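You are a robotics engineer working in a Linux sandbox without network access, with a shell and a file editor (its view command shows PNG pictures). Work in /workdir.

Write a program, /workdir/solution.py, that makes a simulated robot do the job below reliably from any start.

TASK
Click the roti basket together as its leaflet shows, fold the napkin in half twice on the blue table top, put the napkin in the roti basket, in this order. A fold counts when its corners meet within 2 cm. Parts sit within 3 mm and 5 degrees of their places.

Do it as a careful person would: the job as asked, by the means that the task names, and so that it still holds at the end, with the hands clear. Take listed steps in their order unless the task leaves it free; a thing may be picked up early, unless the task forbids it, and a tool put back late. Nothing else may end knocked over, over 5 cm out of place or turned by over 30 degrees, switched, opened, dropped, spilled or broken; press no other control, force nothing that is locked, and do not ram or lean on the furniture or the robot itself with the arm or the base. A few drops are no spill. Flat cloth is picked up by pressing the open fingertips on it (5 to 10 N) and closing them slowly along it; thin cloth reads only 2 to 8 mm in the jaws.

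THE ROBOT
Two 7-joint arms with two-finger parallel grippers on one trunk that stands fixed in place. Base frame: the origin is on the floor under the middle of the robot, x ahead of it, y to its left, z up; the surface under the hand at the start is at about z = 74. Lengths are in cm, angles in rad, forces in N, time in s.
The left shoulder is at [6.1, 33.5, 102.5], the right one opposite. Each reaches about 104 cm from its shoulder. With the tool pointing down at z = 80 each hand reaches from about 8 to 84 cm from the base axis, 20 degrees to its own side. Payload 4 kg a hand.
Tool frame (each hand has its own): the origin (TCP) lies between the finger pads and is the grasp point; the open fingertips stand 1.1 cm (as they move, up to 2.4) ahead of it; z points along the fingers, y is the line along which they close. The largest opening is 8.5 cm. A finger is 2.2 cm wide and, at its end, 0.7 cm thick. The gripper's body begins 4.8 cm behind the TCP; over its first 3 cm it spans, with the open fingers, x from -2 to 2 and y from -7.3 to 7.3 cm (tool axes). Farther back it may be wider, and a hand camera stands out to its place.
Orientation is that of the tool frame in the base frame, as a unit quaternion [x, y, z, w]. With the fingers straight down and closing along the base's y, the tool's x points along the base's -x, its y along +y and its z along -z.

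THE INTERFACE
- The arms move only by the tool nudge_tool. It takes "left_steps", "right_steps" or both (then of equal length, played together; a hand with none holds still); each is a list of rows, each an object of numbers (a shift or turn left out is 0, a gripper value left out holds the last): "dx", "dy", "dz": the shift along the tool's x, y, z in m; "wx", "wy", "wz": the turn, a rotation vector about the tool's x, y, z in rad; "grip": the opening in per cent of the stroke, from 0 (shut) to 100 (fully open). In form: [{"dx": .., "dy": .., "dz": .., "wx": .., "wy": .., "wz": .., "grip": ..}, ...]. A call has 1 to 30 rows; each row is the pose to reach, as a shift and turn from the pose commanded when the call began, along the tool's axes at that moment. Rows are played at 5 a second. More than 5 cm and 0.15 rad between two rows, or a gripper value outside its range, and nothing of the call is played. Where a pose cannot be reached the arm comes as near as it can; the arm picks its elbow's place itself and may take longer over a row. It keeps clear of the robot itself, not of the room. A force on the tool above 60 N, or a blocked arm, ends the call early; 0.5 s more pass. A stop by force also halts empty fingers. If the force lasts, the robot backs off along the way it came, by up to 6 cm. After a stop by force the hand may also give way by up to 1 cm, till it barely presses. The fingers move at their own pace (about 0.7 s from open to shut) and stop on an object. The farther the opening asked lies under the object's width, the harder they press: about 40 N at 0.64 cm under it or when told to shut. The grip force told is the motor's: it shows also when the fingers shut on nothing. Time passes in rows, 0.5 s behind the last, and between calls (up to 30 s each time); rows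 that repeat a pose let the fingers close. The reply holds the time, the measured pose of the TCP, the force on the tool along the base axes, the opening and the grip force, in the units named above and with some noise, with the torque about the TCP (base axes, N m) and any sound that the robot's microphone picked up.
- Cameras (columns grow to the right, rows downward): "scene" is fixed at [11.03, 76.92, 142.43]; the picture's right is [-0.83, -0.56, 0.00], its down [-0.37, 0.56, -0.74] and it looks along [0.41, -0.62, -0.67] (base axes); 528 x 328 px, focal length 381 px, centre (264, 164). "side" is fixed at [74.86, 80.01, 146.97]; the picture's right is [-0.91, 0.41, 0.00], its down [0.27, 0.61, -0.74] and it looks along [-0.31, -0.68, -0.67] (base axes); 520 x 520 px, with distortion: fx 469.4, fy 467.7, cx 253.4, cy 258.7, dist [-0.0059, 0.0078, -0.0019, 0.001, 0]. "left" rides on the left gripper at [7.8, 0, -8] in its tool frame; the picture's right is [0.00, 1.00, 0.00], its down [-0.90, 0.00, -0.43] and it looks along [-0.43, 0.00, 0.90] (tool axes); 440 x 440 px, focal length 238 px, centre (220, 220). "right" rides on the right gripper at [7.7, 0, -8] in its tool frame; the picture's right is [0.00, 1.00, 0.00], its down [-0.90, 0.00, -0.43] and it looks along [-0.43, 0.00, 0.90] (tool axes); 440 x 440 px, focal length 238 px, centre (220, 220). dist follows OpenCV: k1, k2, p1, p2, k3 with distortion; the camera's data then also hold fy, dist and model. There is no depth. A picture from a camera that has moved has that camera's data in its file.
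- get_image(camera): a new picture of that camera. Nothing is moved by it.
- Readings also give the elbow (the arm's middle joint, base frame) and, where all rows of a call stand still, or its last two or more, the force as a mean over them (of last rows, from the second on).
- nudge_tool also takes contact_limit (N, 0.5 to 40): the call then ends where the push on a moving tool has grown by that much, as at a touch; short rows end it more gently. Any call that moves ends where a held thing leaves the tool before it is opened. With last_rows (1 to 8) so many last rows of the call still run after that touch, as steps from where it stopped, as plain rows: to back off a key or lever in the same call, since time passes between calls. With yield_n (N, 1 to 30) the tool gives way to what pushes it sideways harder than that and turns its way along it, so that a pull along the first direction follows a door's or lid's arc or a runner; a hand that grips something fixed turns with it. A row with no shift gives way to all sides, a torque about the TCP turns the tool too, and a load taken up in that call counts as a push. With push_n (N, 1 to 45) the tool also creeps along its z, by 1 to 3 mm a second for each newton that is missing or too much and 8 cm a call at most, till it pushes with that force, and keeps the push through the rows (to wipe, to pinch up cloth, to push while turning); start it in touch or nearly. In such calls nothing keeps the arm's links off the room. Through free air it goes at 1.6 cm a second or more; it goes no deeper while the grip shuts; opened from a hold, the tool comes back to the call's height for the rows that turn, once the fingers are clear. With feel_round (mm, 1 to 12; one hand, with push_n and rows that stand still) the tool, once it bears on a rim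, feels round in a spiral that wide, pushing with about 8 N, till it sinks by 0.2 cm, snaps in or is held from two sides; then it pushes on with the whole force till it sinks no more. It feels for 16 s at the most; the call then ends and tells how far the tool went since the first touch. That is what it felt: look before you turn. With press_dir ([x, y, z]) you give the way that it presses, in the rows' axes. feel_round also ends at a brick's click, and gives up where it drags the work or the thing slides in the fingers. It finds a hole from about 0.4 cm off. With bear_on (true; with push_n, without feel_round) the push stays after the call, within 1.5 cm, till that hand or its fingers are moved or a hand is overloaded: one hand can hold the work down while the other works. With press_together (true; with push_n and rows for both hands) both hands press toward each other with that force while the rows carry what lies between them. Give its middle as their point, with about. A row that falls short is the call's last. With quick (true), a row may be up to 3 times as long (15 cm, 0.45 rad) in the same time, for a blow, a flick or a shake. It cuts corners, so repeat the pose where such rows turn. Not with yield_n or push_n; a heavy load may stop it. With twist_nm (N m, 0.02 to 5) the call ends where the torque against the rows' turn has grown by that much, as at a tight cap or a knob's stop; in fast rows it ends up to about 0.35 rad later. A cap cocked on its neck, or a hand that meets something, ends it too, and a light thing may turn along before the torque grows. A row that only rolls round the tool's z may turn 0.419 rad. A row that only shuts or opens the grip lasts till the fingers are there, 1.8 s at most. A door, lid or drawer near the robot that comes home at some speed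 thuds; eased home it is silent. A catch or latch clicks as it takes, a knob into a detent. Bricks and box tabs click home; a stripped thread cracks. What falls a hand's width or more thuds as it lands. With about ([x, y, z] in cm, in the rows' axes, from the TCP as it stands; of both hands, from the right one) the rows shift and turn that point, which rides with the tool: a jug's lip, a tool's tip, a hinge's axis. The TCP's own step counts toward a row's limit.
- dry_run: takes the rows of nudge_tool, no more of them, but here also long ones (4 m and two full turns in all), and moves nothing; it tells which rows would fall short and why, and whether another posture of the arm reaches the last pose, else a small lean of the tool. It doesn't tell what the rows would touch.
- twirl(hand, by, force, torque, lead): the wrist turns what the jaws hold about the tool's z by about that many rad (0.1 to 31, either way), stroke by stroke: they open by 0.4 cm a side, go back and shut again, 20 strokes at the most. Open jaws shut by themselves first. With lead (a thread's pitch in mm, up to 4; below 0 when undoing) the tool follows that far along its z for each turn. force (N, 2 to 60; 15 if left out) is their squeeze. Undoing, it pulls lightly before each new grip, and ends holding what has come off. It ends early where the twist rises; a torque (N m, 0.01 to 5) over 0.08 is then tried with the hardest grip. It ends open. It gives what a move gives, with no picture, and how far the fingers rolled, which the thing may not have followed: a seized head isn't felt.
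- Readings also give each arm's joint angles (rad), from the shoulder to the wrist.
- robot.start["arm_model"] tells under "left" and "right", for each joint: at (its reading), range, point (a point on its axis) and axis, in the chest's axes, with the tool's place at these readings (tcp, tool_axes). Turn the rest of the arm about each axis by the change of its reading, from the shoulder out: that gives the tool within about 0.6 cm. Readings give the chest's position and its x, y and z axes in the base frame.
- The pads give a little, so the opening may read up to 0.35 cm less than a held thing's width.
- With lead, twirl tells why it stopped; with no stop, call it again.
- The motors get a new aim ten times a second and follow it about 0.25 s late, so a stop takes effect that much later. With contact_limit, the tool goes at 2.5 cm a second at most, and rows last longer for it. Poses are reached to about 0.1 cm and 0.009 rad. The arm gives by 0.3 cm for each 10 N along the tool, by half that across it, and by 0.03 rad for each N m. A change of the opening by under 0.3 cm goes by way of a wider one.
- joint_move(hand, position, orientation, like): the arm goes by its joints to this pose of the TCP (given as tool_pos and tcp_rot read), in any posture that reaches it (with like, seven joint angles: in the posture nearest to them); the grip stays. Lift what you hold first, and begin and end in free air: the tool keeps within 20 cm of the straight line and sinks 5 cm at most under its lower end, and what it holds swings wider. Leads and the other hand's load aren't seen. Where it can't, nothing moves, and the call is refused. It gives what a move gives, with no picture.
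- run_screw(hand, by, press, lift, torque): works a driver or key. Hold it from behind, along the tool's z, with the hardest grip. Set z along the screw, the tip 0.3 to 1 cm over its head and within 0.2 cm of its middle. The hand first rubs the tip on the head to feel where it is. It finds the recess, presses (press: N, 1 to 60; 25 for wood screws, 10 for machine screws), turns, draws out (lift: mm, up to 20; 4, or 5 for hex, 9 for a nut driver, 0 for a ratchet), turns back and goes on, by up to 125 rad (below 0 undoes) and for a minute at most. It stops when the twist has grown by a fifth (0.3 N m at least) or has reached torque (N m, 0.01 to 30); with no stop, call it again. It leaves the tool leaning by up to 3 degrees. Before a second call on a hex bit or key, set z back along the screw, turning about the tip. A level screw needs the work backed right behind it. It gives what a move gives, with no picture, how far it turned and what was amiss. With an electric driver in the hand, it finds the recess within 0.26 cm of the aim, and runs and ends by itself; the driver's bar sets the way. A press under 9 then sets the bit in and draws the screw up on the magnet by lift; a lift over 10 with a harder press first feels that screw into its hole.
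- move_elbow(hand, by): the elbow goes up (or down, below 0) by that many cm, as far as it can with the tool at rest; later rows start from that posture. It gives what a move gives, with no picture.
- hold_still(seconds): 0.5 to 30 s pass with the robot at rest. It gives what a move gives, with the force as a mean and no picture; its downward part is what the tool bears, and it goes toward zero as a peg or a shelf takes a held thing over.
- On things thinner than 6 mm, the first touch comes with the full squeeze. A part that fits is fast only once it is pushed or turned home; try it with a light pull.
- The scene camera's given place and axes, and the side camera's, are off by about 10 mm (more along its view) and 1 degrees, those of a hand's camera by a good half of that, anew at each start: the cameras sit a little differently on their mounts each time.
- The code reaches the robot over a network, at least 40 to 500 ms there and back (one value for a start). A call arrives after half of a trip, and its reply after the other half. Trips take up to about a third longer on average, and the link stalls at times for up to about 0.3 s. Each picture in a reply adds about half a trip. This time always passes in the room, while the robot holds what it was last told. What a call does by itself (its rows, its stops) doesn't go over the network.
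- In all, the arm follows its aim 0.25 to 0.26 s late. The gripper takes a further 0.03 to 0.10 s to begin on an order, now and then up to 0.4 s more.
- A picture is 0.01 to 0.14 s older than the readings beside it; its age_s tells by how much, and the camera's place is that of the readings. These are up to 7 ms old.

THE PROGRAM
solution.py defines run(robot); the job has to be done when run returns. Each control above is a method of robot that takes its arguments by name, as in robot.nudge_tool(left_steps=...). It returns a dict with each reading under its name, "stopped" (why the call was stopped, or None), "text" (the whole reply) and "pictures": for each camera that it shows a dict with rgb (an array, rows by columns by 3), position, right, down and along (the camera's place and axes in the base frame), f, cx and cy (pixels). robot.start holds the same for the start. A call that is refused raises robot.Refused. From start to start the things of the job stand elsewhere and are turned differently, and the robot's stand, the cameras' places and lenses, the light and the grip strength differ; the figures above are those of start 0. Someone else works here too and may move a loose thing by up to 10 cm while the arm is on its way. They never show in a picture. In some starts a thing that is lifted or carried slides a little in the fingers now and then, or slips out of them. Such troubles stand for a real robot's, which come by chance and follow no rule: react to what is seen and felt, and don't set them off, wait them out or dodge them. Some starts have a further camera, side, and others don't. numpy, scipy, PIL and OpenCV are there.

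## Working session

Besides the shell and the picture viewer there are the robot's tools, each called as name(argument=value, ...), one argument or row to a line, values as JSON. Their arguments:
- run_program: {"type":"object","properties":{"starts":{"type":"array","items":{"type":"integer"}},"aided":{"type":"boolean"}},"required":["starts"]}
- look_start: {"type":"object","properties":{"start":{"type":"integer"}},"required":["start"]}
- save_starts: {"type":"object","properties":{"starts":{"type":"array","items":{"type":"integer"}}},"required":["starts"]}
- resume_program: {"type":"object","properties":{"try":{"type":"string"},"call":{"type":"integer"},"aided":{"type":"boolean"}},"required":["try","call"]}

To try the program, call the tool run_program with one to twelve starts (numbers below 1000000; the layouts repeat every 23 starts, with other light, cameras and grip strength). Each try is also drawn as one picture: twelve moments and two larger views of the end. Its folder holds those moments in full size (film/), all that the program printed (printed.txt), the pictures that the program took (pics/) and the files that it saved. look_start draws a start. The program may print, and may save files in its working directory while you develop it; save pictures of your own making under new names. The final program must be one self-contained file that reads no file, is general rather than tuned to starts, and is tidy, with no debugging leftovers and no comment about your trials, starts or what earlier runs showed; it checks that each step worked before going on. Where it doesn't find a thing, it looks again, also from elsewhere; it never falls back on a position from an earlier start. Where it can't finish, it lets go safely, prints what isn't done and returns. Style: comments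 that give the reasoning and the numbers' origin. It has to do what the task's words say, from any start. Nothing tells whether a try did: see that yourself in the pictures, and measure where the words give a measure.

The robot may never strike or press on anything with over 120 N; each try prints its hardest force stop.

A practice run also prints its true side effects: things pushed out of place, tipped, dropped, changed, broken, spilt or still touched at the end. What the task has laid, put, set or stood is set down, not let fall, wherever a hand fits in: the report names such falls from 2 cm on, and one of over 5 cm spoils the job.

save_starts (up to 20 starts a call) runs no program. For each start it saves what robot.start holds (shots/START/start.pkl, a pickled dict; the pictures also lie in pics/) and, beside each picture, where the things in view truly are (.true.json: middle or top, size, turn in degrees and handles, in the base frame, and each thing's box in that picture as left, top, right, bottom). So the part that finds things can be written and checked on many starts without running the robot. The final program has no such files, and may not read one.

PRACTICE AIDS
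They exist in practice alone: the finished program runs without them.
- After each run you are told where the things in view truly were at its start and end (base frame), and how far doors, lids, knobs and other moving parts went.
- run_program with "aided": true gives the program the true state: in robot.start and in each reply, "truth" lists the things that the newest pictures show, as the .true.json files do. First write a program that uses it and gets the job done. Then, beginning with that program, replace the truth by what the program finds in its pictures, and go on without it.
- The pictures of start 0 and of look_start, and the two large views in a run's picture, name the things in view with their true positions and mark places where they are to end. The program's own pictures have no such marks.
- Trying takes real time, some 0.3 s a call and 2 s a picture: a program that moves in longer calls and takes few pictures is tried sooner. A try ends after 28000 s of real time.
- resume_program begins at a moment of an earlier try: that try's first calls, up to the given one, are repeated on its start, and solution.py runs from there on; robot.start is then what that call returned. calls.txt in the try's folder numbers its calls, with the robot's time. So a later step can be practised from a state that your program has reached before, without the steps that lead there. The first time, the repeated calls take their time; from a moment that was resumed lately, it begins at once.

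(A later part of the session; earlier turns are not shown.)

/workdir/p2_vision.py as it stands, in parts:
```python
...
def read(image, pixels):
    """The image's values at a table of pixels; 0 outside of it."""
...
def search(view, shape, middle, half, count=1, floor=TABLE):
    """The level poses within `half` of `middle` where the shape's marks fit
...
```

```bash
cd /workdir && for s in 401 402 403 404 405 406 407 408 409 410 411; do echo "# $s"; grep -h '^NAP \(fold1\|fold2\|end\)\|^== napkin' runs/052_start$s/log.txt | sed 's/\[\[.*\]\]//; s/ op .*//' | cut -c1-170; done; cat t51.py
```

```text
# 401
== napkin [46.9  -2.46 74.1 ] [46.81  8.52 74.1 ] [ 47.5  -14.59  74.1 ] err [-0.22  0.11 -0.03] [ 0.36 -4.03  0.  ] [-0.3   3.11 -0.05]
NAP fold1 550.4  top 76.0 d [ 0.51  0.35 30.4  30.2  30.6  30.  ]
NAP fold2 572.3  top 75.9 d [0.73 1.32 1.   1.4  1.63 0.55]
NAP end 620.9  top 78.5 d [0.82 1.25 1.73 2.06 2.55 1.03]
# 402
== napkin [ 56.55 -10.01  74.1 ] [55.97  1.03 74.1 ] [ 57.85 -22.06  74.1 ] err [-0.08  0.02 -0.03] [ 0.72 -4.02  0.  ] [-0.15  3.04 -0.05]
NAP fold1 585.6  top 76.1 d [ 0.64  0.37 30.3  30.21 30.4  30.11]
NAP fold2 607.4  top 76.3 d [0.93 0.73 0.67 0.55 0.45 1.  ]
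NAP end 655.4  top 78.7 d [0.98 0.5  0.83 0.3  0.93 0.49]
# 403
== napkin [51.83 -7.68 74.1 ] [51.79  3.31 74.1 ] [ 52.47 -19.56  74.1 ] err [-0.29 -0.11 -0.03] [ 0.34 -4.19  0.  ] [-0.33  3.09 -0.05]
NAP fold1 860.4  top 76.3 d [ 0.68  0.37 30.3  30.12 30.4  30.01]
NAP fold2 881.1  top 76.0 d [0.83 1.04 0.7  1.27 1.56 0.49]
NAP end 926.6  top 79.1 d [0.62 1.03 1.32 1.6  2.   0.86]
# 404
== napkin [ 61.89 -12.54  74.1 ] [61.88 -1.56 74.1 ] [ 62.51 -24.58  74.1 ] err [-0.13 -0.04 -0.03] [ 0.43 -4.11  0.  ] [-0.09  2.97 -0.05]
NAP fold1 587.1  top 76.2 d [ 0.65  0.35 30.3  30.01 30.5  29.8 ]
NAP fold2 607.8  top 76.3 d [0.81 1.05 0.58 0.82 0.65 0.73]
NAP end 654.1  top 78.8 d [0.73 0.67 0.64 0.45 0.79 0.41]
# 405
== napkin [57.02 -2.5  74.1 ] [56.97  8.53 74.1 ] [ 57.59 -14.61  74.1 ] err [-0.11  0.07 -0.03] [ 0.52 -4.02  0.  ] [-0.21  3.09 -0.05]
NAP fold1 728.7  top 76.2 d [ 0.64  0.36 30.3  30.12 30.3  30.11]
NAP fold2 749.4  top 76.1 d [0.73 0.77 0.66 0.81 0.28 1.06]
NAP end 793.5  top 79.1 d [0.72 0.91 0.87 0.44 0.77 0.63]
# 406
== napkin [52.16 -0.76 74.1 ] [52.   10.21 74.1 ] [ 52.86 -12.7   74.1 ] err [-0.14 -0.06 -0.03] [ 0.4  -4.19  0.  ] [-0.14  3.1  -0.05]
NAP fold1 2740.3  top 76.2 d [ 0.65  0.3  30.3  29.71 30.2  29.8 ]
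NAP fold2 2764.1  top 76.2 d [0.79 1.19 0.54 1.32 1.13 0.52]
NAP end 2817.5  top 79.4 d [0.67 0.51 1.62 1.69 1.91 1.37]
# 407
== napkin [53.94 -2.64 74.1 ] [55.04  8.19 74.1 ] [ 53.2  -14.71  74.1 ] err [-0.09 -0.04 -0.03] [-0.01 -4.06  0.  ] [ 0.2   2.74 -0.05]
NAP fold1 673.6  top 76.1 d [ 0.68  0.22 30.3  29.7  30.3  29.7 ]
NAP fold2 697.5  top 76.0 d [0.79 2.38 0.44 2.41 2.56 0.54]
NAP end 749.8  top 79.3 d [0.7  2.28 0.82 2.48 2.95 0.41]
# 408
== napkin [62.   -7.42 74.1 ] [61.99  3.62 74.1 ] [ 62.62 -19.5   74.1 ] err [-0.1   0.13 -0.03] [ 0.59 -3.93  0.  ] [-0.18  3.15 -0.05]
NAP fold1 866.7  top 76.2 d [ 0.64  0.33 30.3  30.21 30.4  30.1 ]
NAP fold2 886.8  top 76.2 d [0.83 0.81 0.59 0.65 0.41 0.97]
NAP end 930.0  top 77.9 d [0.79 0.66 3.52 3.42 4.13 2.8 ]
# 409
== napkin [46.93 -7.59 74.1 ] [46.86  3.42 74.1 ] [ 47.46 -19.69  74.1 ] err [-0.19 -0.07 -0.03] [ 0.41 -4.18  0.  ] [-0.34  2.96 -0.05]
NAP fold1 730.8  top 76.2 d [ 0.59  0.37 30.3  29.91 30.2  30.  ]
NAP fold2 752.4  top 76.1 d [0.73 0.75 0.64 0.73 0.3  1.06]
NAP end 799.0  top 79.3 d [1.54 0.24 1.99 0.52 1.95 0.46]
# 410
== napkin [57.   -7.66 74.1 ] [56.94  3.34 74.1 ] [ 57.62 -19.67  74.1 ] err [-0.13 -0.08 -0.03] [ 0.49 -4.21  0.  ] [-0.18  3.03 -0.05]
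NAP fold1 873.8  top 76.0 d [ 0.68  0.37 30.3  30.11 30.4  30.01]
NAP fold2 898.3  top 76.2 d [0.86 0.79 0.7  0.33 0.73 0.7 ]
NAP end 951.5  top 78.3 d [0.94 0.55 0.73 0.28 1.08 0.32]
# 411
== napkin [46.92  2.35 74.1 ] [46.87 13.39 74.1 ] [47.59 -9.64 74.1 ] err [-0.18 -0.12 -0.03] [ 0.47 -4.21  0.  ] [-0.21  3.01 -0.05]
NAP fold1 1040.2  top 76.2 d [ 0.68  0.28 30.3  29.71 30.3  29.7 ]
NAP fold2 1060.7  top 76.2 d [0.73 0.64 0.5  0.73 0.35 0.63]
NAP end 1103.8  top 78.7 d [0.94 0.95 2.14 1.4  2.25 1.2 ]
import glob,re,numpy as np
np.set_printoptions(precision=1,suppress=True,linewidth=220)
for r in('038','047','048','049'):
  for f in sorted(glob.glob(f'runs/{r}_start*/log.txt'),key=lambda f:int(f.split('start')[1].split('/')[0])):
    L=open(f).read().splitlines(); g=lambda tag:[np.array(eval(re.search(r'\[\[.*?\]\]',l).group())) for l in L if l.startswith('NAP '+tag)]
    f1,f2,p=g('fold1'),g('fold2'),g('pinch')
    if not f2: continue
    a,b=f1[0],f2[0]; t=np.array([-1,1,0])/2**.5; rr=np.array([1,1,0])/2**.5
    ops=[l.split('op')[-1] for l in L if l.startswith('NAP pinch')][0]
    top=[l.split('top')[1].split()[0] for l in L if l.startswith('NAP pinch')][0]
    print(r,f.split('start')[1].split('/')[0].rjust(2),'f1 D-A',(a[3]-a[0])[:2],'C-B',(a[2]-a[1])[:2],'B-A',(a[1]-a[0])[:2],'| A moved',(b[0]-a[0])[:2],'t',(b[1:]-b[0])@t,'r',(b[1:]-b[0])@rr,'max %.1f'%max(np.linalg.norm(x-y) for x in b for y in b),top,ops)
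```

```bash
cd /workdir && cat > t59.py <<'E'
import glob,re,sys,numpy as np
np.set_printoptions(precision=1,suppress=True,linewidth=220,sign=' ')
r=sys.argv[1]; only=sys.argv[2:]
for f in sorted(glob.glob(f'runs/{r}_start*/log.txt'),key=lambda f:int(f.split('start')[1].split('/')[0])):
    s=f.split('start')[1].split('/')[0]
    if only and s not in only: continue
    L=[l for l in open(f).read().splitlines() if l.startswith('NAP')]
    k=[i for i,l in enumerate(L) if l.startswith('NAP fold1')]
    if not k: continue
    print('#',s)
    for l in L[k[0]:]:
        c=np.array(eval(re.search(r'\[\[.*?\]\]',l).group()))
        print(l.split()[1].ljust(6),'A',c[0],'B-A',c[1]-c[0],'C-A',c[2]-c[0],'D-A',c[3]-c[0],'max %.1f'%max(np.linalg.norm(x-y) for x in c for y in c),l.split('op')[-1])
E
python t59.py 052 401 402 407 408 409 411
```

```text
# 401
fold1  A [ 52.4  23.1  74.1] B-A [ -0.3 -30.4   0. ] C-A [ -0.1 -30.6   0.2] D-A [-0.3 -0.4  0.1] max 30.6  [8.53, 0.14]
carry  A [ 52.3  23.2  74.1] B-A [-0.3 -0.8  0.6] C-A [-1.2  1.1  0. ] D-A [-0.7 -0.3  0.1] max 2.2  [8.53, 0.14]
fold2  A [ 51.4  23.6  74.1] B-A [-0.8  0.   0.6] C-A [-1.2  1.1  0. ] D-A [-0.7 -0.2  0.1] max 1.6  [8.53, 0.03]
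pinch  A [ 51.2  23.9  74.1] B-A [-0.8 -0.2  0.6] C-A [-1.2  0.9  0. ] D-A [-0.6 -0.3  0.1] max 1.5  [8.53, 0.23]
carry  A [48.8 -8.7 74.1] B-A [-0.3 -0.6  0.5] C-A [-1.4 -0.5  0. ] D-A [-0.1 -0.7  0.1] max 1.5  [8.53, 0.23]
carry  A [ 51.3 -18.2  74.1] B-A [-1.4 -0.7  1. ] C-A [-2.1 -1.2  0. ] D-A [-0.2 -0.5  0.5] max 2.4  [8.53, 0.23]
carry  A [ 51.5 -26.1  75.3] B-A [-1.2 -1.1  0.6] C-A [-2.3 -1.1  0. ] D-A [-0.3 -0.7  0.3] max 2.5  [8.53, 0.23]
end    A [ 51.5 -26.1  75.3] B-A [-1.2 -1.1  0.6] C-A [-2.3 -1.1  0. ] D-A [-0.3 -0.7  0.3] max 2.5  [8.53, 8.53]
# 402
fold1  A [ 55.5  16.7  74.1] B-A [  0.  -30.3   0. ] C-A [  0.3 -30.4   0.2] D-A [-0.6 -0.2  0.1] max 30.4  [8.52, 0.21]
carry  A [ 55.5  16.7  74.1] B-A [ 0.2 -0.8  0.3] C-A [-0.5  0.1  0.2] D-A [-1.  -0.1  0.1] max 1.4  [8.52, 0.21]
fold2  A [ 54.1  17.5  74.1] B-A [ 0.  -0.6  0.3] C-A [-0.4  0.   0.2] D-A [-0.9 -0.2  0.1] max 1.0  [8.52, 0.0]
pinch  A [ 53.3  18.3  74.1] B-A [ 0.  -0.4  0.4] C-A [-0.4  0.2  0.2] D-A [-0.9 -0.2  0.1] max 1.0  [8.52, 0.28]
carry  A [ 50.7 -16.7  74.1] B-A [ 0.6 -0.3  0.3] C-A [-0.1 -0.3  0.2] D-A [-0.1 -0.9  0.1] max 0.9  [8.52, 0.24]
carry  A [ 53.8 -26.2  74.1] B-A [ 0.4 -0.7  0.8] C-A [-0.1 -0.7  0.2] D-A [-0.1 -0.8  0.2] max 1.1  [8.52, 0.24]
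carry  A [ 53.9 -34.2  75.3] B-A [-0.2 -0.8  0.4] C-A [-0.6 -0.7  0.1] D-A [-0.5 -0.9  0. ] max 1.0  [8.52, 0.24]
end    A [ 53.9 -34.1  75.3] B-A [-0.2 -0.7  0.4] C-A [-0.6 -0.7  0.1] D-A [-0.4 -0.9  0. ] max 1.0  [8.52, 8.51]
# 407
fold1  A [ 54.4  21.5  74.1] B-A [ -0.1 -30.3   0. ] C-A [  0.  -30.3   0.2] D-A [-0.3 -0.6  0.1] max 30.3  [8.54, 0.15]
carry  A [ 54.3  21.6  74.1] B-A [ 0.5 -0.9  0.3] C-A [-1.2  0.9  0. ] D-A [-0.6 -0.4  0.1] max 2.5  [8.54, 0.15]
fold2  A [ 52.7  22.4  74.1] B-A [-0.3 -0.1  0.3] C-A [-2.2  1.3  0. ] D-A [-0.6 -0.5  0.1] max 2.6  [8.54, 0.0]
pinch  A [ 52.3  22.7  74.1] B-A [-0.4  0.   0.3] C-A [-2.3  1.1  0. ] D-A [-0.6 -0.6  0.1] max 2.5  [8.54, 0.23]
carry  A [ 50.  -10.3  74.1] B-A [-0.3 -0.4  0.2] C-A [-2.1 -1.6  0. ] D-A [ 0.2 -0.7  0.1] max 2.6  [8.54, 0.23]
carry  A [ 51.8 -20.2  74.1] B-A [-0.6 -0.3  0.6] C-A [-2.4 -1.6  0. ] D-A [-0.2 -0.4  0.6] max 2.9  [8.54, 0.23]
carry  A [ 53.1 -27.9  75.3] B-A [-0.6 -0.5  0.4] C-A [-2.7 -1.3  0. ] D-A [-0.3 -0.6  0.2] max 3.0  [8.54, 0.23]
end    A [ 53.1 -27.9  75.3] B-A [-0.6 -0.4  0.4] C-A [-2.7 -1.2  0. ] D-A [-0.3 -0.6  0.2] max 3.0  [8.54, 8.52]
# 408
fold1  A [ 60.   17.2  74.1] B-A [ -0.1 -30.3   0. ] C-A [  0.2 -30.4   0.1] D-A [-0.6 -0.2  0.1] max 30.4  [8.54, 0.15]
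carry  A [ 59.9  17.3  74.1] B-A [ 0.3 -0.8  0.3] C-A [-0.4  0.2  0.2] D-A [-0.8 -0.2  0.1] max 1.3  [8.54, 0.15]
fold2  A [ 58.6  18.   74.1] B-A [ 0.1 -0.5  0.3] C-A [-0.3  0.2  0.2] D-A [-0.8 -0.2  0.1] max 1.0  [8.54, 0.0]
pinch  A [ 58.4  17.9  74.1] B-A [ 0.  -0.6  0.3] C-A [-0.3  0.2  0.2] D-A [-0.8 -0.2  0.1] max 0.9  [8.54, 0.27]
carry  A [ 55.3 -13.8  74.1] B-A [-0.1  0.2  0.2] C-A [-0.8  0.1  0.1] D-A [-0.2 -0.7  0. ] max 1.0  [8.54, 0.25]
carry  A [ 60.6 -21.8  75.3] B-A [-3.  -1.6  0.2] C-A [-3.1 -2.3 -0.3] D-A [-0.5 -0.2  0.4] max 3.9  [8.54, 0.25]
carry  A [ 61.  -30.2  75.8] B-A [-3.3 -1.3 -0.3] C-A [-3.7 -1.8 -0.5] D-A [-0.6 -0.6  0.2] max 4.1  [8.54, 0.25]
end    A [ 61.  -30.2  76. ] B-A [-3.2 -1.4 -0.4] C-A [-3.7 -1.7 -0.7] D-A [-0.6 -0.5  0.1] max 4.1  [8.54, 8.49]
# 409
fold1  A [ 52.4  21.3  74.1] B-A [ -0.2 -30.3   0. ] C-A [  0.1 -30.2   0.2] D-A [-0.5 -0.3  0.1] max 30.3  [8.55, 0.22]
carry  A [ 52.3  21.3  74.1] B-A [ 0.3 -0.4  0.4] C-A [-0.2  0.3  0.2] D-A [-0.7 -0.2  0.1] max 1.1  [8.55, 0.22]
fold2  A [ 51.1  21.9  74.1] B-A [ 0.3 -0.4  0.4] C-A [-0.1  0.2  0.2] D-A [-0.7 -0.2  0.1] max 1.1  [8.55, 0.02]
pinch  A [ 51.   22.   74.1] B-A [ 0.  -0.5  0.4] C-A [-0.2  0.   0.2] D-A [-0.7 -0.2  0.1] max 0.8  [8.55, 0.29]
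carry  A [ 49.4 -13.1  74.1] B-A [ 0.5 -0.2  0.3] C-A [ 0.1 -0.2  0.2] D-A [-0.1 -0.7  0.1] max 0.8  [8.55, 0.24]
carry  A [ 53.9 -22.2  74.5] B-A [-1.4 -0.6  1.1] C-A [-1.2 -0.8  0.6] D-A [-0.8 -0.5  0.5] max 1.9  [8.55, 0.24]
carry  A [ 55.8 -30.   75.3] B-A [-1.5 -1.1  0.7] C-A [-1.5 -1.1  0.5] D-A [-1.1 -1.   0.6] max 2.0  [8.55, 0.24]
end    A [ 55.8 -30.   75.3] B-A [-1.5 -1.1  0.7] C-A [-1.6 -1.   0.5] D-A [-1.1 -0.9  0.6] max 2.0  [8.55, 8.52]
# 411
fold1  A [ 52.3  23.2  74.1] B-A [  0.1 -30.3   0. ] C-A [  0.3 -30.3   0.2] D-A [-0.3 -0.6  0.1] max 30.3  [8.53, 0.2]
carry  A [ 52.2  23.2  74.1] B-A [ 0.3 -0.6  0.3] C-A [-0.2  0.2  0.2] D-A [-0.5 -0.3  0.1] max 0.9  [8.53, 0.2]
fold2  A [ 51.1  23.9  74.1] B-A [ 0.  -0.4  0.3] C-A [-0.2  0.2  0.2] D-A [-0.6 -0.4  0.1] max 0.7  [8.53, 0.0]
pinch  A [ 51.2  24.4  74.1] B-A [-0.2 -0.7  0.4] C-A [-0.2  0.1  0.1] D-A [-0.5 -0.4  0.1] max 0.9  [8.53, 0.42]
carry  A [47.4 -0.9 74.1] B-A [ 0.6 -0.7  0.3] C-A [-0.1 -0.2  0.2] D-A [ 0.1 -0.6  0.1] max 1.0  [8.53, 0.27]
carry  A [ 52.2 -10.3  74.1] B-A [-1.1 -1.4  1.6] C-A [-1.1 -1.6  0.1] D-A [-0.2 -0.7  0.4] max 2.4  [8.53, 0.27]
carry  A [ 53.4 -18.3  75.3] B-A [-1.1 -1.8  0.6] C-A [-1.8 -1.3  0.2] D-A [-0.6 -0.8  0.2] max 2.2  [8.53, 0.27]
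end    A [ 53.5 -18.3  75.3] B-A [-1.2 -1.7  0.5] C-A [-1.9 -1.2  0.1] D-A [-0.6 -0.7  0.2] max 2.2  [8.53, 8.55]
```

```bash
cd /workdir && cat lab.py l7.py; echo ------; cat l8.py; echo -----; ./S 049 | head -120
```

```text
LAY=[0,2,4,5,7,8,11,12,14,15,16,19]
def truth_nap(s):
    r=s.arms.robot.get_image(camera='scene'); t=[t for t in r['truth'] if t['name']=='napkin']
    if not t: r=s.arms.robot.get_image(camera='right'); t=[t for t in r['truth'] if t['name']=='napkin']
    D.pic=r; return t[0]
def state(s,tag,pic=False):
    t=truth_nap(s); c=np.array(t['own_corners']); K=np.array(t['corners']); r=unit((c.mean(0)-K.mean(0))*[1,1,0]); tg=np.cross(UP,r); e=(c[1:]-c[0])
    if pic: D.n+=1; cv2.imwrite(f"{D.n:03d}_{tag}.png",list(D.pic['pictures'].values())[0]['rgb'][...,::-1])
    d=max(np.linalg.norm(a-b) for a in c for b in c)
    print(f"ST {tag:6s} max {d:.1f} t",(e@tg).round(1),'r',(e@r).round(1),'z',(c[:,2]-74).round(1),'top',t.get('top_z'),'op',s.arms.opening('right'),'dir',round(azimuth(r)),'mid',K.mean(0)[:2].round(1)); return c,K
def lab_fold(robot):
    start_log(); scene=Scene(Arms(robot)); F=Folding(scene); a=scene.arms
    for hand,y in zip(HANDS,(28,-28)): a.unwind(hand,Pose([40,y,112],down(0,25)))
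    scene.near_edge,scene.right_end=table_bounds([scene.look(h) for h in HANDS]); scene.survey({NAPKIN:1}); scene.calibrate('right')
    m=scene.loose[NAPKIN][0].p; crease=np.array([max(m[0]-14,scene.near_edge+6),max(m[1],-4),74.])
    F.fold(crease); return scene,F,a,crease
def resume(robot):
    import glob,fcntl
    start_log()
    with open(f'/workdir/q{D.start}.txt','r+') as f:
        fcntl.flock(f,fcntl.LOCK_EX); L=f.read().splitlines(); f.seek(0); f.truncate(); f.write(''.join(l+'\n' for l in L[1:]))
    V=eval(L[0]); print('VAR',V)
    recs=[pickle.load(open(f,'rb')) for f in sorted(glob.glob(f"/workdir/runs/{V['run']:03d}_start{D.start}/*.pkl"))]
    st=pickle.load(open(f'/workdir/shots/{D.start%23}/start.pkl','rb')); r=robot.nudge_tool(right_steps=[{}])
    class R: pass
    p=R(); p.start=st; a=Arms(p); a.robot=robot; a.reply=r; a.aim={h:a.pose(h) for h in HANDS}
    d=[x for x in recs if x['last']['t']>=r['t']-2][0]; s=Scene(a); SH={x.name:x for x in s.loose}; s.near_edge,s.right_end=d['bounds']
    for n,v in d['loose'].items(): s.loose[SH[n]]=[Pose(*x) for x in v]
    s.seated=[(SH[n],Pose(*x)) for n,x in d['seated']]
    for x in recs: s.mount[x['cam']]=Pose(*x['mount'])
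    return s,Folding(s),a,V
STARTS=[14,8,11,12,16,15,6,22,7,20,3,9]
VARS=[dict(H=9.5,skew=-25),dict(H=12.5,skew=-25),dict(H=11,skew=-35),dict(H=11,skew=-15)]*3
def run(robot): pipeline(robot,lambda F:transfer(F,VARS[STARTS.index(D.start)]))
------
def st(F,tag,cams=()):
    t=truth_nap(F); c=np.array(t['own_corners']); r=F.arms.reply
    print(f"ST {tag:6s} D-A",(c[3]-c[0]).round(1),'C-B',(c[2]-c[1]).round(1),'x',c[:,0].round(1),'Z',(c[:,2]-74).round(1),'Fy',r['left_wrist_force'][1],r['right_wrist_force'][1],[F.arms.opening(h) for h in HANDS])
    D.n+=1; cv2.imwrite(f"{D.n:03d}_{tag}_s.png",list(D.pic['pictures'].values())[0]['rgb'][...,::-1])
    for h in cams:
        p=F.arms.robot.get_image(camera=h)['pictures'][h]; cv2.imwrite(f"{D.n:03d}_{tag}_{h[0]}.png",p['rgb'][...,::-1])
def run(robot):
    start_log(); scene=Scene(Arms(robot)); A,F=Assembly(scene),Folding(scene); arms=scene.arms
    V=['base','tense','up'][(D.start//23)%3]; print('VAR',V)
    scene.first_look()
    try: A.install(GRIDS)
    except Exception as e: print('FAIL',e); withdraw(scene)
    crease=places(scene)[0]; middle,yaw,reaches=F.retried(F.take_middle); print('crease',crease,middle,yaw,reaches)
    hanging=at_height(crease-21*NEAR,middle[2]+17); low=(*crease[:2],middle[2]+0.6,90)
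    def go(knots,steps,t0,t1=None):
        way=polyline(knots,steps); ts=np.linspace(t0,t0 if t1 is None else t1,len(way)); P=[both_ends(k[:3],k[3],reaches+t) for k,t in zip(way,ts)]
        if not arms.play({h:[p[h] for p in P] for h in HANDS}): print('STOP',arms.reply['stopped'])
    T=0.15 if V=='tense' else -0.1
    risen=at_height(middle+(0.77 if V!='up' else 0)*(hanging-middle),hanging[2])
    go([(*middle,yaw),(*risen,90 if V!='up' else yaw),(*hanging,90)],(1.2,1.2,1.2,3),-0.1,T); arms.nudge(left_steps=[{}]*3,right_steps=[{}]*3); st(F,'hang1',HANDS)
    go([(*hanging,90),low],0.85,T); st(F,'lay1')
    for k,T2 in enumerate((T,0.15,0.35),2):
        go([low,(*hanging,90)],1.2,T,T2); T=T2; arms.nudge(left_steps=[{}]*3,right_steps=[{}]*3); st(F,f'hang{k}',HANDS if k==4 else ())
        go([(*hanging,90),low],0.85,T); st(F,f'lay{k}')
    arms.grip(HANDS,2.1); arms.move_both({h:arms.pose(h).shifted(3*NEAR+5*UP) for h in HANDS},1); st(F,'end')
-----
# 3 VAR H: 11, skew: -35 top 75.6 d [26.71 26.91] op [0.17, 0.14]
a grid is not where it was; looking again
ST flat max 0.8 t [-0.3 0.4 0.5] r [-0.4 -0.2 -0.7] top 76.5
TR 18 max 0.8 t [-0.3 0.3 0.4] r [-0.5 -0.1 -0.7] az 109 L 14.3
TR 11 max 0.8 t [-0.4 0.2 0.3] r [-0.5 -0.1 -0.7] az 105 L 15.2
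TR 6 max 0.8 t [0.2 0.5 0.3] r [-0.7 -0.3 -0.7] az 101 L 16.6
TR 0 max 1.1 t [0.9 0.8 0.9] r [-0.5 -0.4 -0.3] az 107 L 10.5
TR -4 max 1.6 t [0.8 0.7 0.7] r [-1. -1. -0.4] az 104 L 15.2
TR -8 max 0.9 t [0.7 0.8 0.7] r [-0.5 -0.3 -0.6] az 100 L 16.0
ST end max 0.9 t [0.7 0.8 0.8] r [-0.4 -0.1 -0.5] top 79.2
# 6 VAR H: 11, skew: -35 top 75.5 d [26.4  26.7 ] op [0.17, 0.19]
ST flat max 1.0 t [-0. 0.9 0.6] r [-0.5 -0.2 -0.7] top 76.4
TR 18 max 1.0 t [-0.1 0.7 0.4] r [-0.8 -0.2 -0.7] az 106 L 13.8
TR 11 max 0.9 t [-0.2 0.6 0.4] r [-0.8 -0.4 -0.7] az 105 L 15.1
TR 6 max 1.0 t [-0.2 0.7 0.4] r [-0.6 -0.4 -0.7] az 102 L 16.5
TR 0 max 0.9 t [0.1 0.7 0.7] r [-0.2 -0.3 -0.3] az 107 L 10.9
TR -4 max 0.9 t [-0.3 0.6 0.6] r [-0.7 -0.3 -0.5] az 103 L 15.2
TR -8 max 0.9 t [-0.1 0.7 0.6] r [-0.7 -0.3 -0.7] az 99 L 16.0
ST end max 0.9 t [-0. 0.7 0.7] r [-0.7 -0.2 -0.6] top 79.0
# 7 VAR H: 9.5, skew: -25 top 75.6 d [26.34 27.34] op [0.21, 0.19]
it slipped out of the fingers; looking again
FAIL not found: grid
it slipped out of the fingers; looking again
FAIL not found: trim
ST flat max 1.0 t [0. 1. 0.5] r [-0.3 -0.1 -0.7] top 76.3
TR 18 max 1.0 t [-0.1 0.9 0.4] r [-0.7 -0.3 -0.8] az 118 L 14.4
TR 11 max 1.0 t [-0.1 0.8 0.4] r [-0.8 -0.4 -0.7] az 119 L 14.7
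TR 6 max 0.9 t [-0. 0.8 0.3] r [-0.7 -0.4 -0.7] az 114 L 16.2
TR 0 max 1.1 t [0.3 0.9 0.4] r [-0.3 -0.3 -0.2] az 113 L 10.2
TR -4 max 1.4 t [0.3 0.9 0.6] r [-0.4 -0.3 -0.2] az 110 L 15.0
TR -8 max 1.1 t [0.3 1. 0.4] r [-0.5 -0.4 -0.6] az 111 L 16.3
ST end max 1.4 t [0.2 0.9 0.3] r [-0.4 -0.2 -0.5] top 79.0
# 8 VAR H: 12.5, skew: -25 top 75.6 d [26.45 26.95] op [0.2, 0.18]
ST flat max 1.0 t [0. 0.9 0.4] r [-0.4 -0. -0.8] top 76.3
TR 18 max 0.9 t [0.2 0.9 0.4] r [-0.4 -0.1 -0.7] az 120 L 14.0
TR 11 max 0.9 t [0.2 0.9 0.4] r [-0.3 -0. -0.7] az 123 L 14.7
TR 6 max 1.7 t [1. 1.7 0.4] r [-0.5 -0.4 -0.6] az 118 L 16.4
TR 0 max 1.9 t [1.1 1.8 0.5] r [-0.3 -0.3 -0.1] az 118 L 10.9
TR -4 max 2.3 t [0.9 1.6 0.4] r [-0.9 -1. -0.3] az 112 L 14.5
TR -8 max 1.6 t [1.1 1.6 0.5] r [-0.2 -0.1 -0.5] az 109 L 15.7
ST end max 1.6 t [1.1 1.6 0.5] r [-0. 0.1 -0.4] top 78.9
# 9 VAR H: 11, skew: -15 top 75.6 d [26.61 26.71] op [0.19, 0.21]
ST flat max 1.2 t [-0.6 0.2 0.6] r [-0.8 -0.3 -0.7] top 76.8
TR 18 max 1.3 t [-0.8 -0.1 0.4] r [-1. -0.5 -0.7] az 117 L 14.0
TR 11 max 1.3 t [-0.8 -0.2 0.4] r [-0.9 -0.5 -0.7] az 119 L 14.6
TR 6 max 1.3 t [-0. 0.4 0.5] r [-1.3 -0.7 -0.7] az 117 L 16.5
TR 0 max 1.1 t [0.7 1.1 1. ] r [-0.3 -0.2 -0.2] az 118 L 10.3
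TR -4 max 1.1 t [0.5 0.9 0.8] r [-0.5 -0.3 -0.2] az 117 L 14.7
TR -8 max 1.4 t [0.5 0.9 0.7] r [-1.2 -0.8 -0.7] az 114 L 16.5
ST end max 1.4 t [0.6 0.9 0.8] r [-1.2 -0.8 -0.6] top 79.4
# 11 VAR H: 11, skew: -35 top 75.6 d [26.68 26.87] op [0.19, 0.19]
ST flat max 1.2 t [-0.7 -0. 0.5] r [-0.7 -0.5 -0.8] top 76.5
TR 18 max 1.3 t [-0.8 -0.3 0.4] r [-0.8 -0.5 -0.8] az 104 L 14.5
TR 11 max 1.3 t [-0.4 0.1 0.4] r [-1.2 -0.7 -0.8] az 101 L 15.7
TR 6 max 1.6 t [0.2 0.7 0.4] r [-1.5 -1.3 -0.9] az 95 L 17.6
TR 0 max 1.6 t [1. 1.4 1. ] r [-0.6 -0.7 -0.5] az 100 L 11.9
TR -4 max 1.6 t [0.7 1.2 0.8] r [-1.3 -1. -0.7] az 97 L 16.6
TR -8 max 1.8 t [0.8 1.3 0.9] r [-1.5 -1.1 -0.8] az 94 L 17.2
ST end max 1.7 t [0.8 1.3 0.9] r [-1.3 -1. -0.8] top 78.0
# 12  
it slipped out of the fingers; looking again
it slipped out of the fingers; looking again
a grid is not where it was; looking again
a grid is not where it was; looking again
the fingers missed a grid; looking again
the fingers missed a grid; looking again
the fingers were stopped short of a grid; looking again
a grid is not where it was; looking again
a grid is not where it was; looking again
a grid is not where it was; looking again
the fingers were stopped short of a grid; looking again
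the fingers missed a grid; looking again
FAIL the grids could not be put in
FAIL a trim does not go into its place
FAIL the napkin does not lie flat
# 14 VAR H: 9.5, skew: -25 top 75.5 d [26.62 27.32] op [0.13, 0.15]
ST flat max 1.7 t [0.5 1.6 0.5] r [-0.4 -0.2 -0.7] top 76.1
TR 18 max 1.7 t [0.6 1.7 0.5] r [-0.5 -0.3 -0.7] az 120 L 14.2
TR 11 max 1.6 t [0.6 1.5 0.5] r [-0.4 -0.3 -0.7] az 120 L 14.3
TR 6 max 1.6 t [0.7 1.5 0.4] r [-0.6 -0.5 -0.8] az 119 L 16.1
TR 0 max 2.1 t [1.2 2. 0.6] r [-0.7 -0.5 -0.8] az 118 L 14.1
TR -4 max 2.2 t [1.3 2. 0.6] r [-0.5 -0.6 -0.1] az 116 L 13.8
TR -8 max 2.1 t [1.4 2. 0.6] r [-0.4 -0.4 -0.6] az 114 L 16.2
ST end max 2.0 t [1.2 2. 0.7] r [-0.3 -0.1 -0.5] top 79.2
# 15 VAR H: 12.5, skew: -25 top 75.6 d [26.62 26.92] op [0.2, 0.2]
ST flat max 1.0 t [-0.3 0.4 0.5] r [-0.5 -0.3 -0.8] top 76.3
TR 18 max 0.9 t [-0.2 0.4 0.5] r [-0.7 -0.4 -0.8] az 111 L 14.2
TR 11 max 0.9 t [0.1 0.6 0.5] r [-0.8 -0.5 -0.8] az 117 L 14.9
TR 6 max 1.3 t [0.5 1.1 0.5] r [-0.8 -0.7 -0.7] az 110 L 16.6
TR 0 max 1.0 t [0.3 0.7 0.8] r [-0.2 -0.4 -0.4] az 103 L 11.9
TR -4 max 0.8 t [0.2 0.7 0.6] r [-0.5 -0.3 -0.6] az 104 L 15.8
TR -8 max 0.8 t [0.3 0.8 0.6] r [-0.4 -0.2 -0.5] az 103 L 16.1
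ST end max 0.8 t [0.3 0.8 0.6] r [-0.3 -0.2 -0.4] top 79.1
# 16 VAR H: 9.5, skew: -25 top 75.6 d [26.67 26.55] op [0.21, 0.19]
ST flat max 2.3 t [0.4 1.9 0.4] r [-1.2 0.5 -0.7] top 76.7
TR 18 max 1.9 t [0.2 1.8 0.3] r [-1.3 -0.2 -0.8] az 96 L 14.2
TR 11 max 2.1 t [0.5 2.1 0.3] r [-1.4 -0.4 -0.9] az 98 L 15.3
TR 6 max 2.4 t [0.7 2.2 0.2] r [-1.5 -0.8 -0.8] az 98 L 16.7
TR 0 max 3.0 t [1.7 2.5 0.7] r [-1. -1.4 -0.4] az 98 L 11.9
TR -4 max 2.7 t [1.3 2.7 0.5] r [-1.6 -0.7 -0.8] az 100 L 16.3
TR -8 max 2.8 t [1.5 2.7 0.7] r [-1.7 -0.6 -0.8] az 98 L 16.8
ST end max 2.8 t [1.5 2.8 0.7] r [-1.5 -0.4 -0.8] top 78.4
# 20 VAR H: 12.5, skew: -25 top 75.6 d [26.62 27.32] op [0.2, 0.21]
ST flat max 1.4 t [0.2 1.4 0.4] r [-0.3 -0. -0.7] top 76.1
TR 18 max 1.2 t [0.1 1.2 0.4] r [-0.4 0. -0.7] az 121 L 13.8
TR 11 max 1.3 t [0.1 1.3 0.4] r [-0.3 0. -0.7] az 129 L 14.6
TR 6 max 1.6 t [0.5 1.6 0.4] r [-0.3 -0.2 -0.6] az 121 L 16.3
TR 0 max 1.9 t [0.7 1.8 0.4] r [-0.1 -0.3 -0.1] az 119 L 10.6
TR -4 max 1.9 t [0.7 1.7 0.3] r [-0.2 -0.6 -0.3] az 115 L 13.8
TR -8 max 1.7 t [0.6 1.6 0.3] r [-0.1 -0.2 -0.6] az 110 L 15.9
ST end max 1.7 t [0.4 1.7 0.4] r [-0.1 -0. -0.6] top 79.1
# 22 VAR H: 11, skew: -15 top 75.6 d [26.5  27.31] op [0.21, 0.21]
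ST flat max 1.2 t [-0.1 1. 0.6] r [-0.6 -0.3 -0.7] top 76.3
TR 18 max 1.0 t [-0.2 0.8 0.4] r [-0.7 -0.5 -0.7] az 121 L 14.0
TR 11 max 1.0 t [-0.1 0.7 0.4] r [-0.7 -0.6 -0.8] az 123 L 14.3
TR 6 max 1.6 t [0.3 1.2 0.4] r [-1. -1. -0.8] az 126 L 16.3
TR 0 max 1.6 t [0.6 1.6 0.3] r [-0. 0. -0.] az 131 L 10.0
TR -4 max 1.8 t [0.7 1.8 0.5] r [-0.1 -0.1 -0.1] az 126 L 13.6
TR -8 max 1.8 t [0.7 1.6 0.4] r [-0.6 -0.9 -0.6] az 123 L 16.3
ST end max 1.7 t [0.5 1.6 0.4] r [-0.6 -0.7 -0.5] top 79.4
```

```bash
cd /workdir && ls runs | sed 's/_.*//' | uniq | tr '\n' ' '; ls runs/052_start408 | tail -30; ls runs/052_start408/film | head -20
```

```text
002 004 005 006 007 008 009 010 011 012 013 014 015 017 018 019 020 021 022 023 024 025 026 027 028 029 030 031 032 033 034 035 036 037 038 039 040 041 042 043 044 045 046 047 048 049 050 051 052 140_insert_r.pkl
140_insert_r.png
141_in_r.pkl
141_in_r.png
142_look_down_r.pkl
142_look_down_r.png
143_pinch.png
144_carry.png
145_carry.png
146_fold1.png
147_carry.png
148_fold2.png
149_look_down_r.pkl
149_look_down_r.png
150_look_down_r.pkl
150_look_down_r.png
151_pinch.png
152_carry.png
153_carry.png
154_carry.png
155_look_down_r.pkl
155_look_down_r.png
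156_end.png
calls.txt
film
film.png
log.txt
pics
printed.txt
solution.py
00_0s.png
01_59s.png
02_104s.png
03_169s.png
04_269s.png
05_377s.png
06_577s.png
07_753s.png
08_848s.png
09_887s.png
10_918s.png
11_931s.png
```

```bash
cd /workdir && cat mont.py; python - <<'E'
import cv2,glob,numpy as np
rows=[]
for s in (408,411,402):
    d=f'runs/052_start{s}/'
    f=sorted(glob.glob(d+'*_carry.png'))[-3:]+sorted(glob.glob(d+'*look_down_r.png'))[-2:]
    ims=[cv2.imread(x) for x in f]
    ims=[cv2.resize(i[20:230,190:400],(380,380),interpolation=cv2.INTER_CUBIC) if i.shape[1]==528 else cv2.resize(i,(380,380)) for i in ims]
    rows.append(np.hstack([ims[3]]+ims[:3]+[ims[4]]))
cv2.imwrite('v.png',np.vstack(rows))
E
```

```text
import sys, cv2, numpy as np
def montage(files, out, cols, scale=1.0):
    ims=[cv2.imread(f) if isinstance(f,str) else f for f in files]
    ims=[i for i in ims if i is not None]
    if scale!=1: ims=[cv2.resize(i,None,fx=scale,fy=scale,interpolation=cv2.INTER_CUBIC) for i in ims]
    h=max(i.shape[0] for i in ims); w=max(i.shape[1] for i in ims)
    rows=(len(ims)+cols-1)//cols
    M=np.zeros((rows*h,cols*w,3),np.uint8)
    for k,i in enumerate(ims):
        M[k//cols*h:k//cols*h+i.shape[0],k%cols*w:k%cols*w+i.shape[1]]=i
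    cv2.imwrite(out,M)
if __name__=='__main__':
    montage(sys.argv[4:],sys.argv[1],int(sys.argv[2]),float(sys.argv[3]))
```

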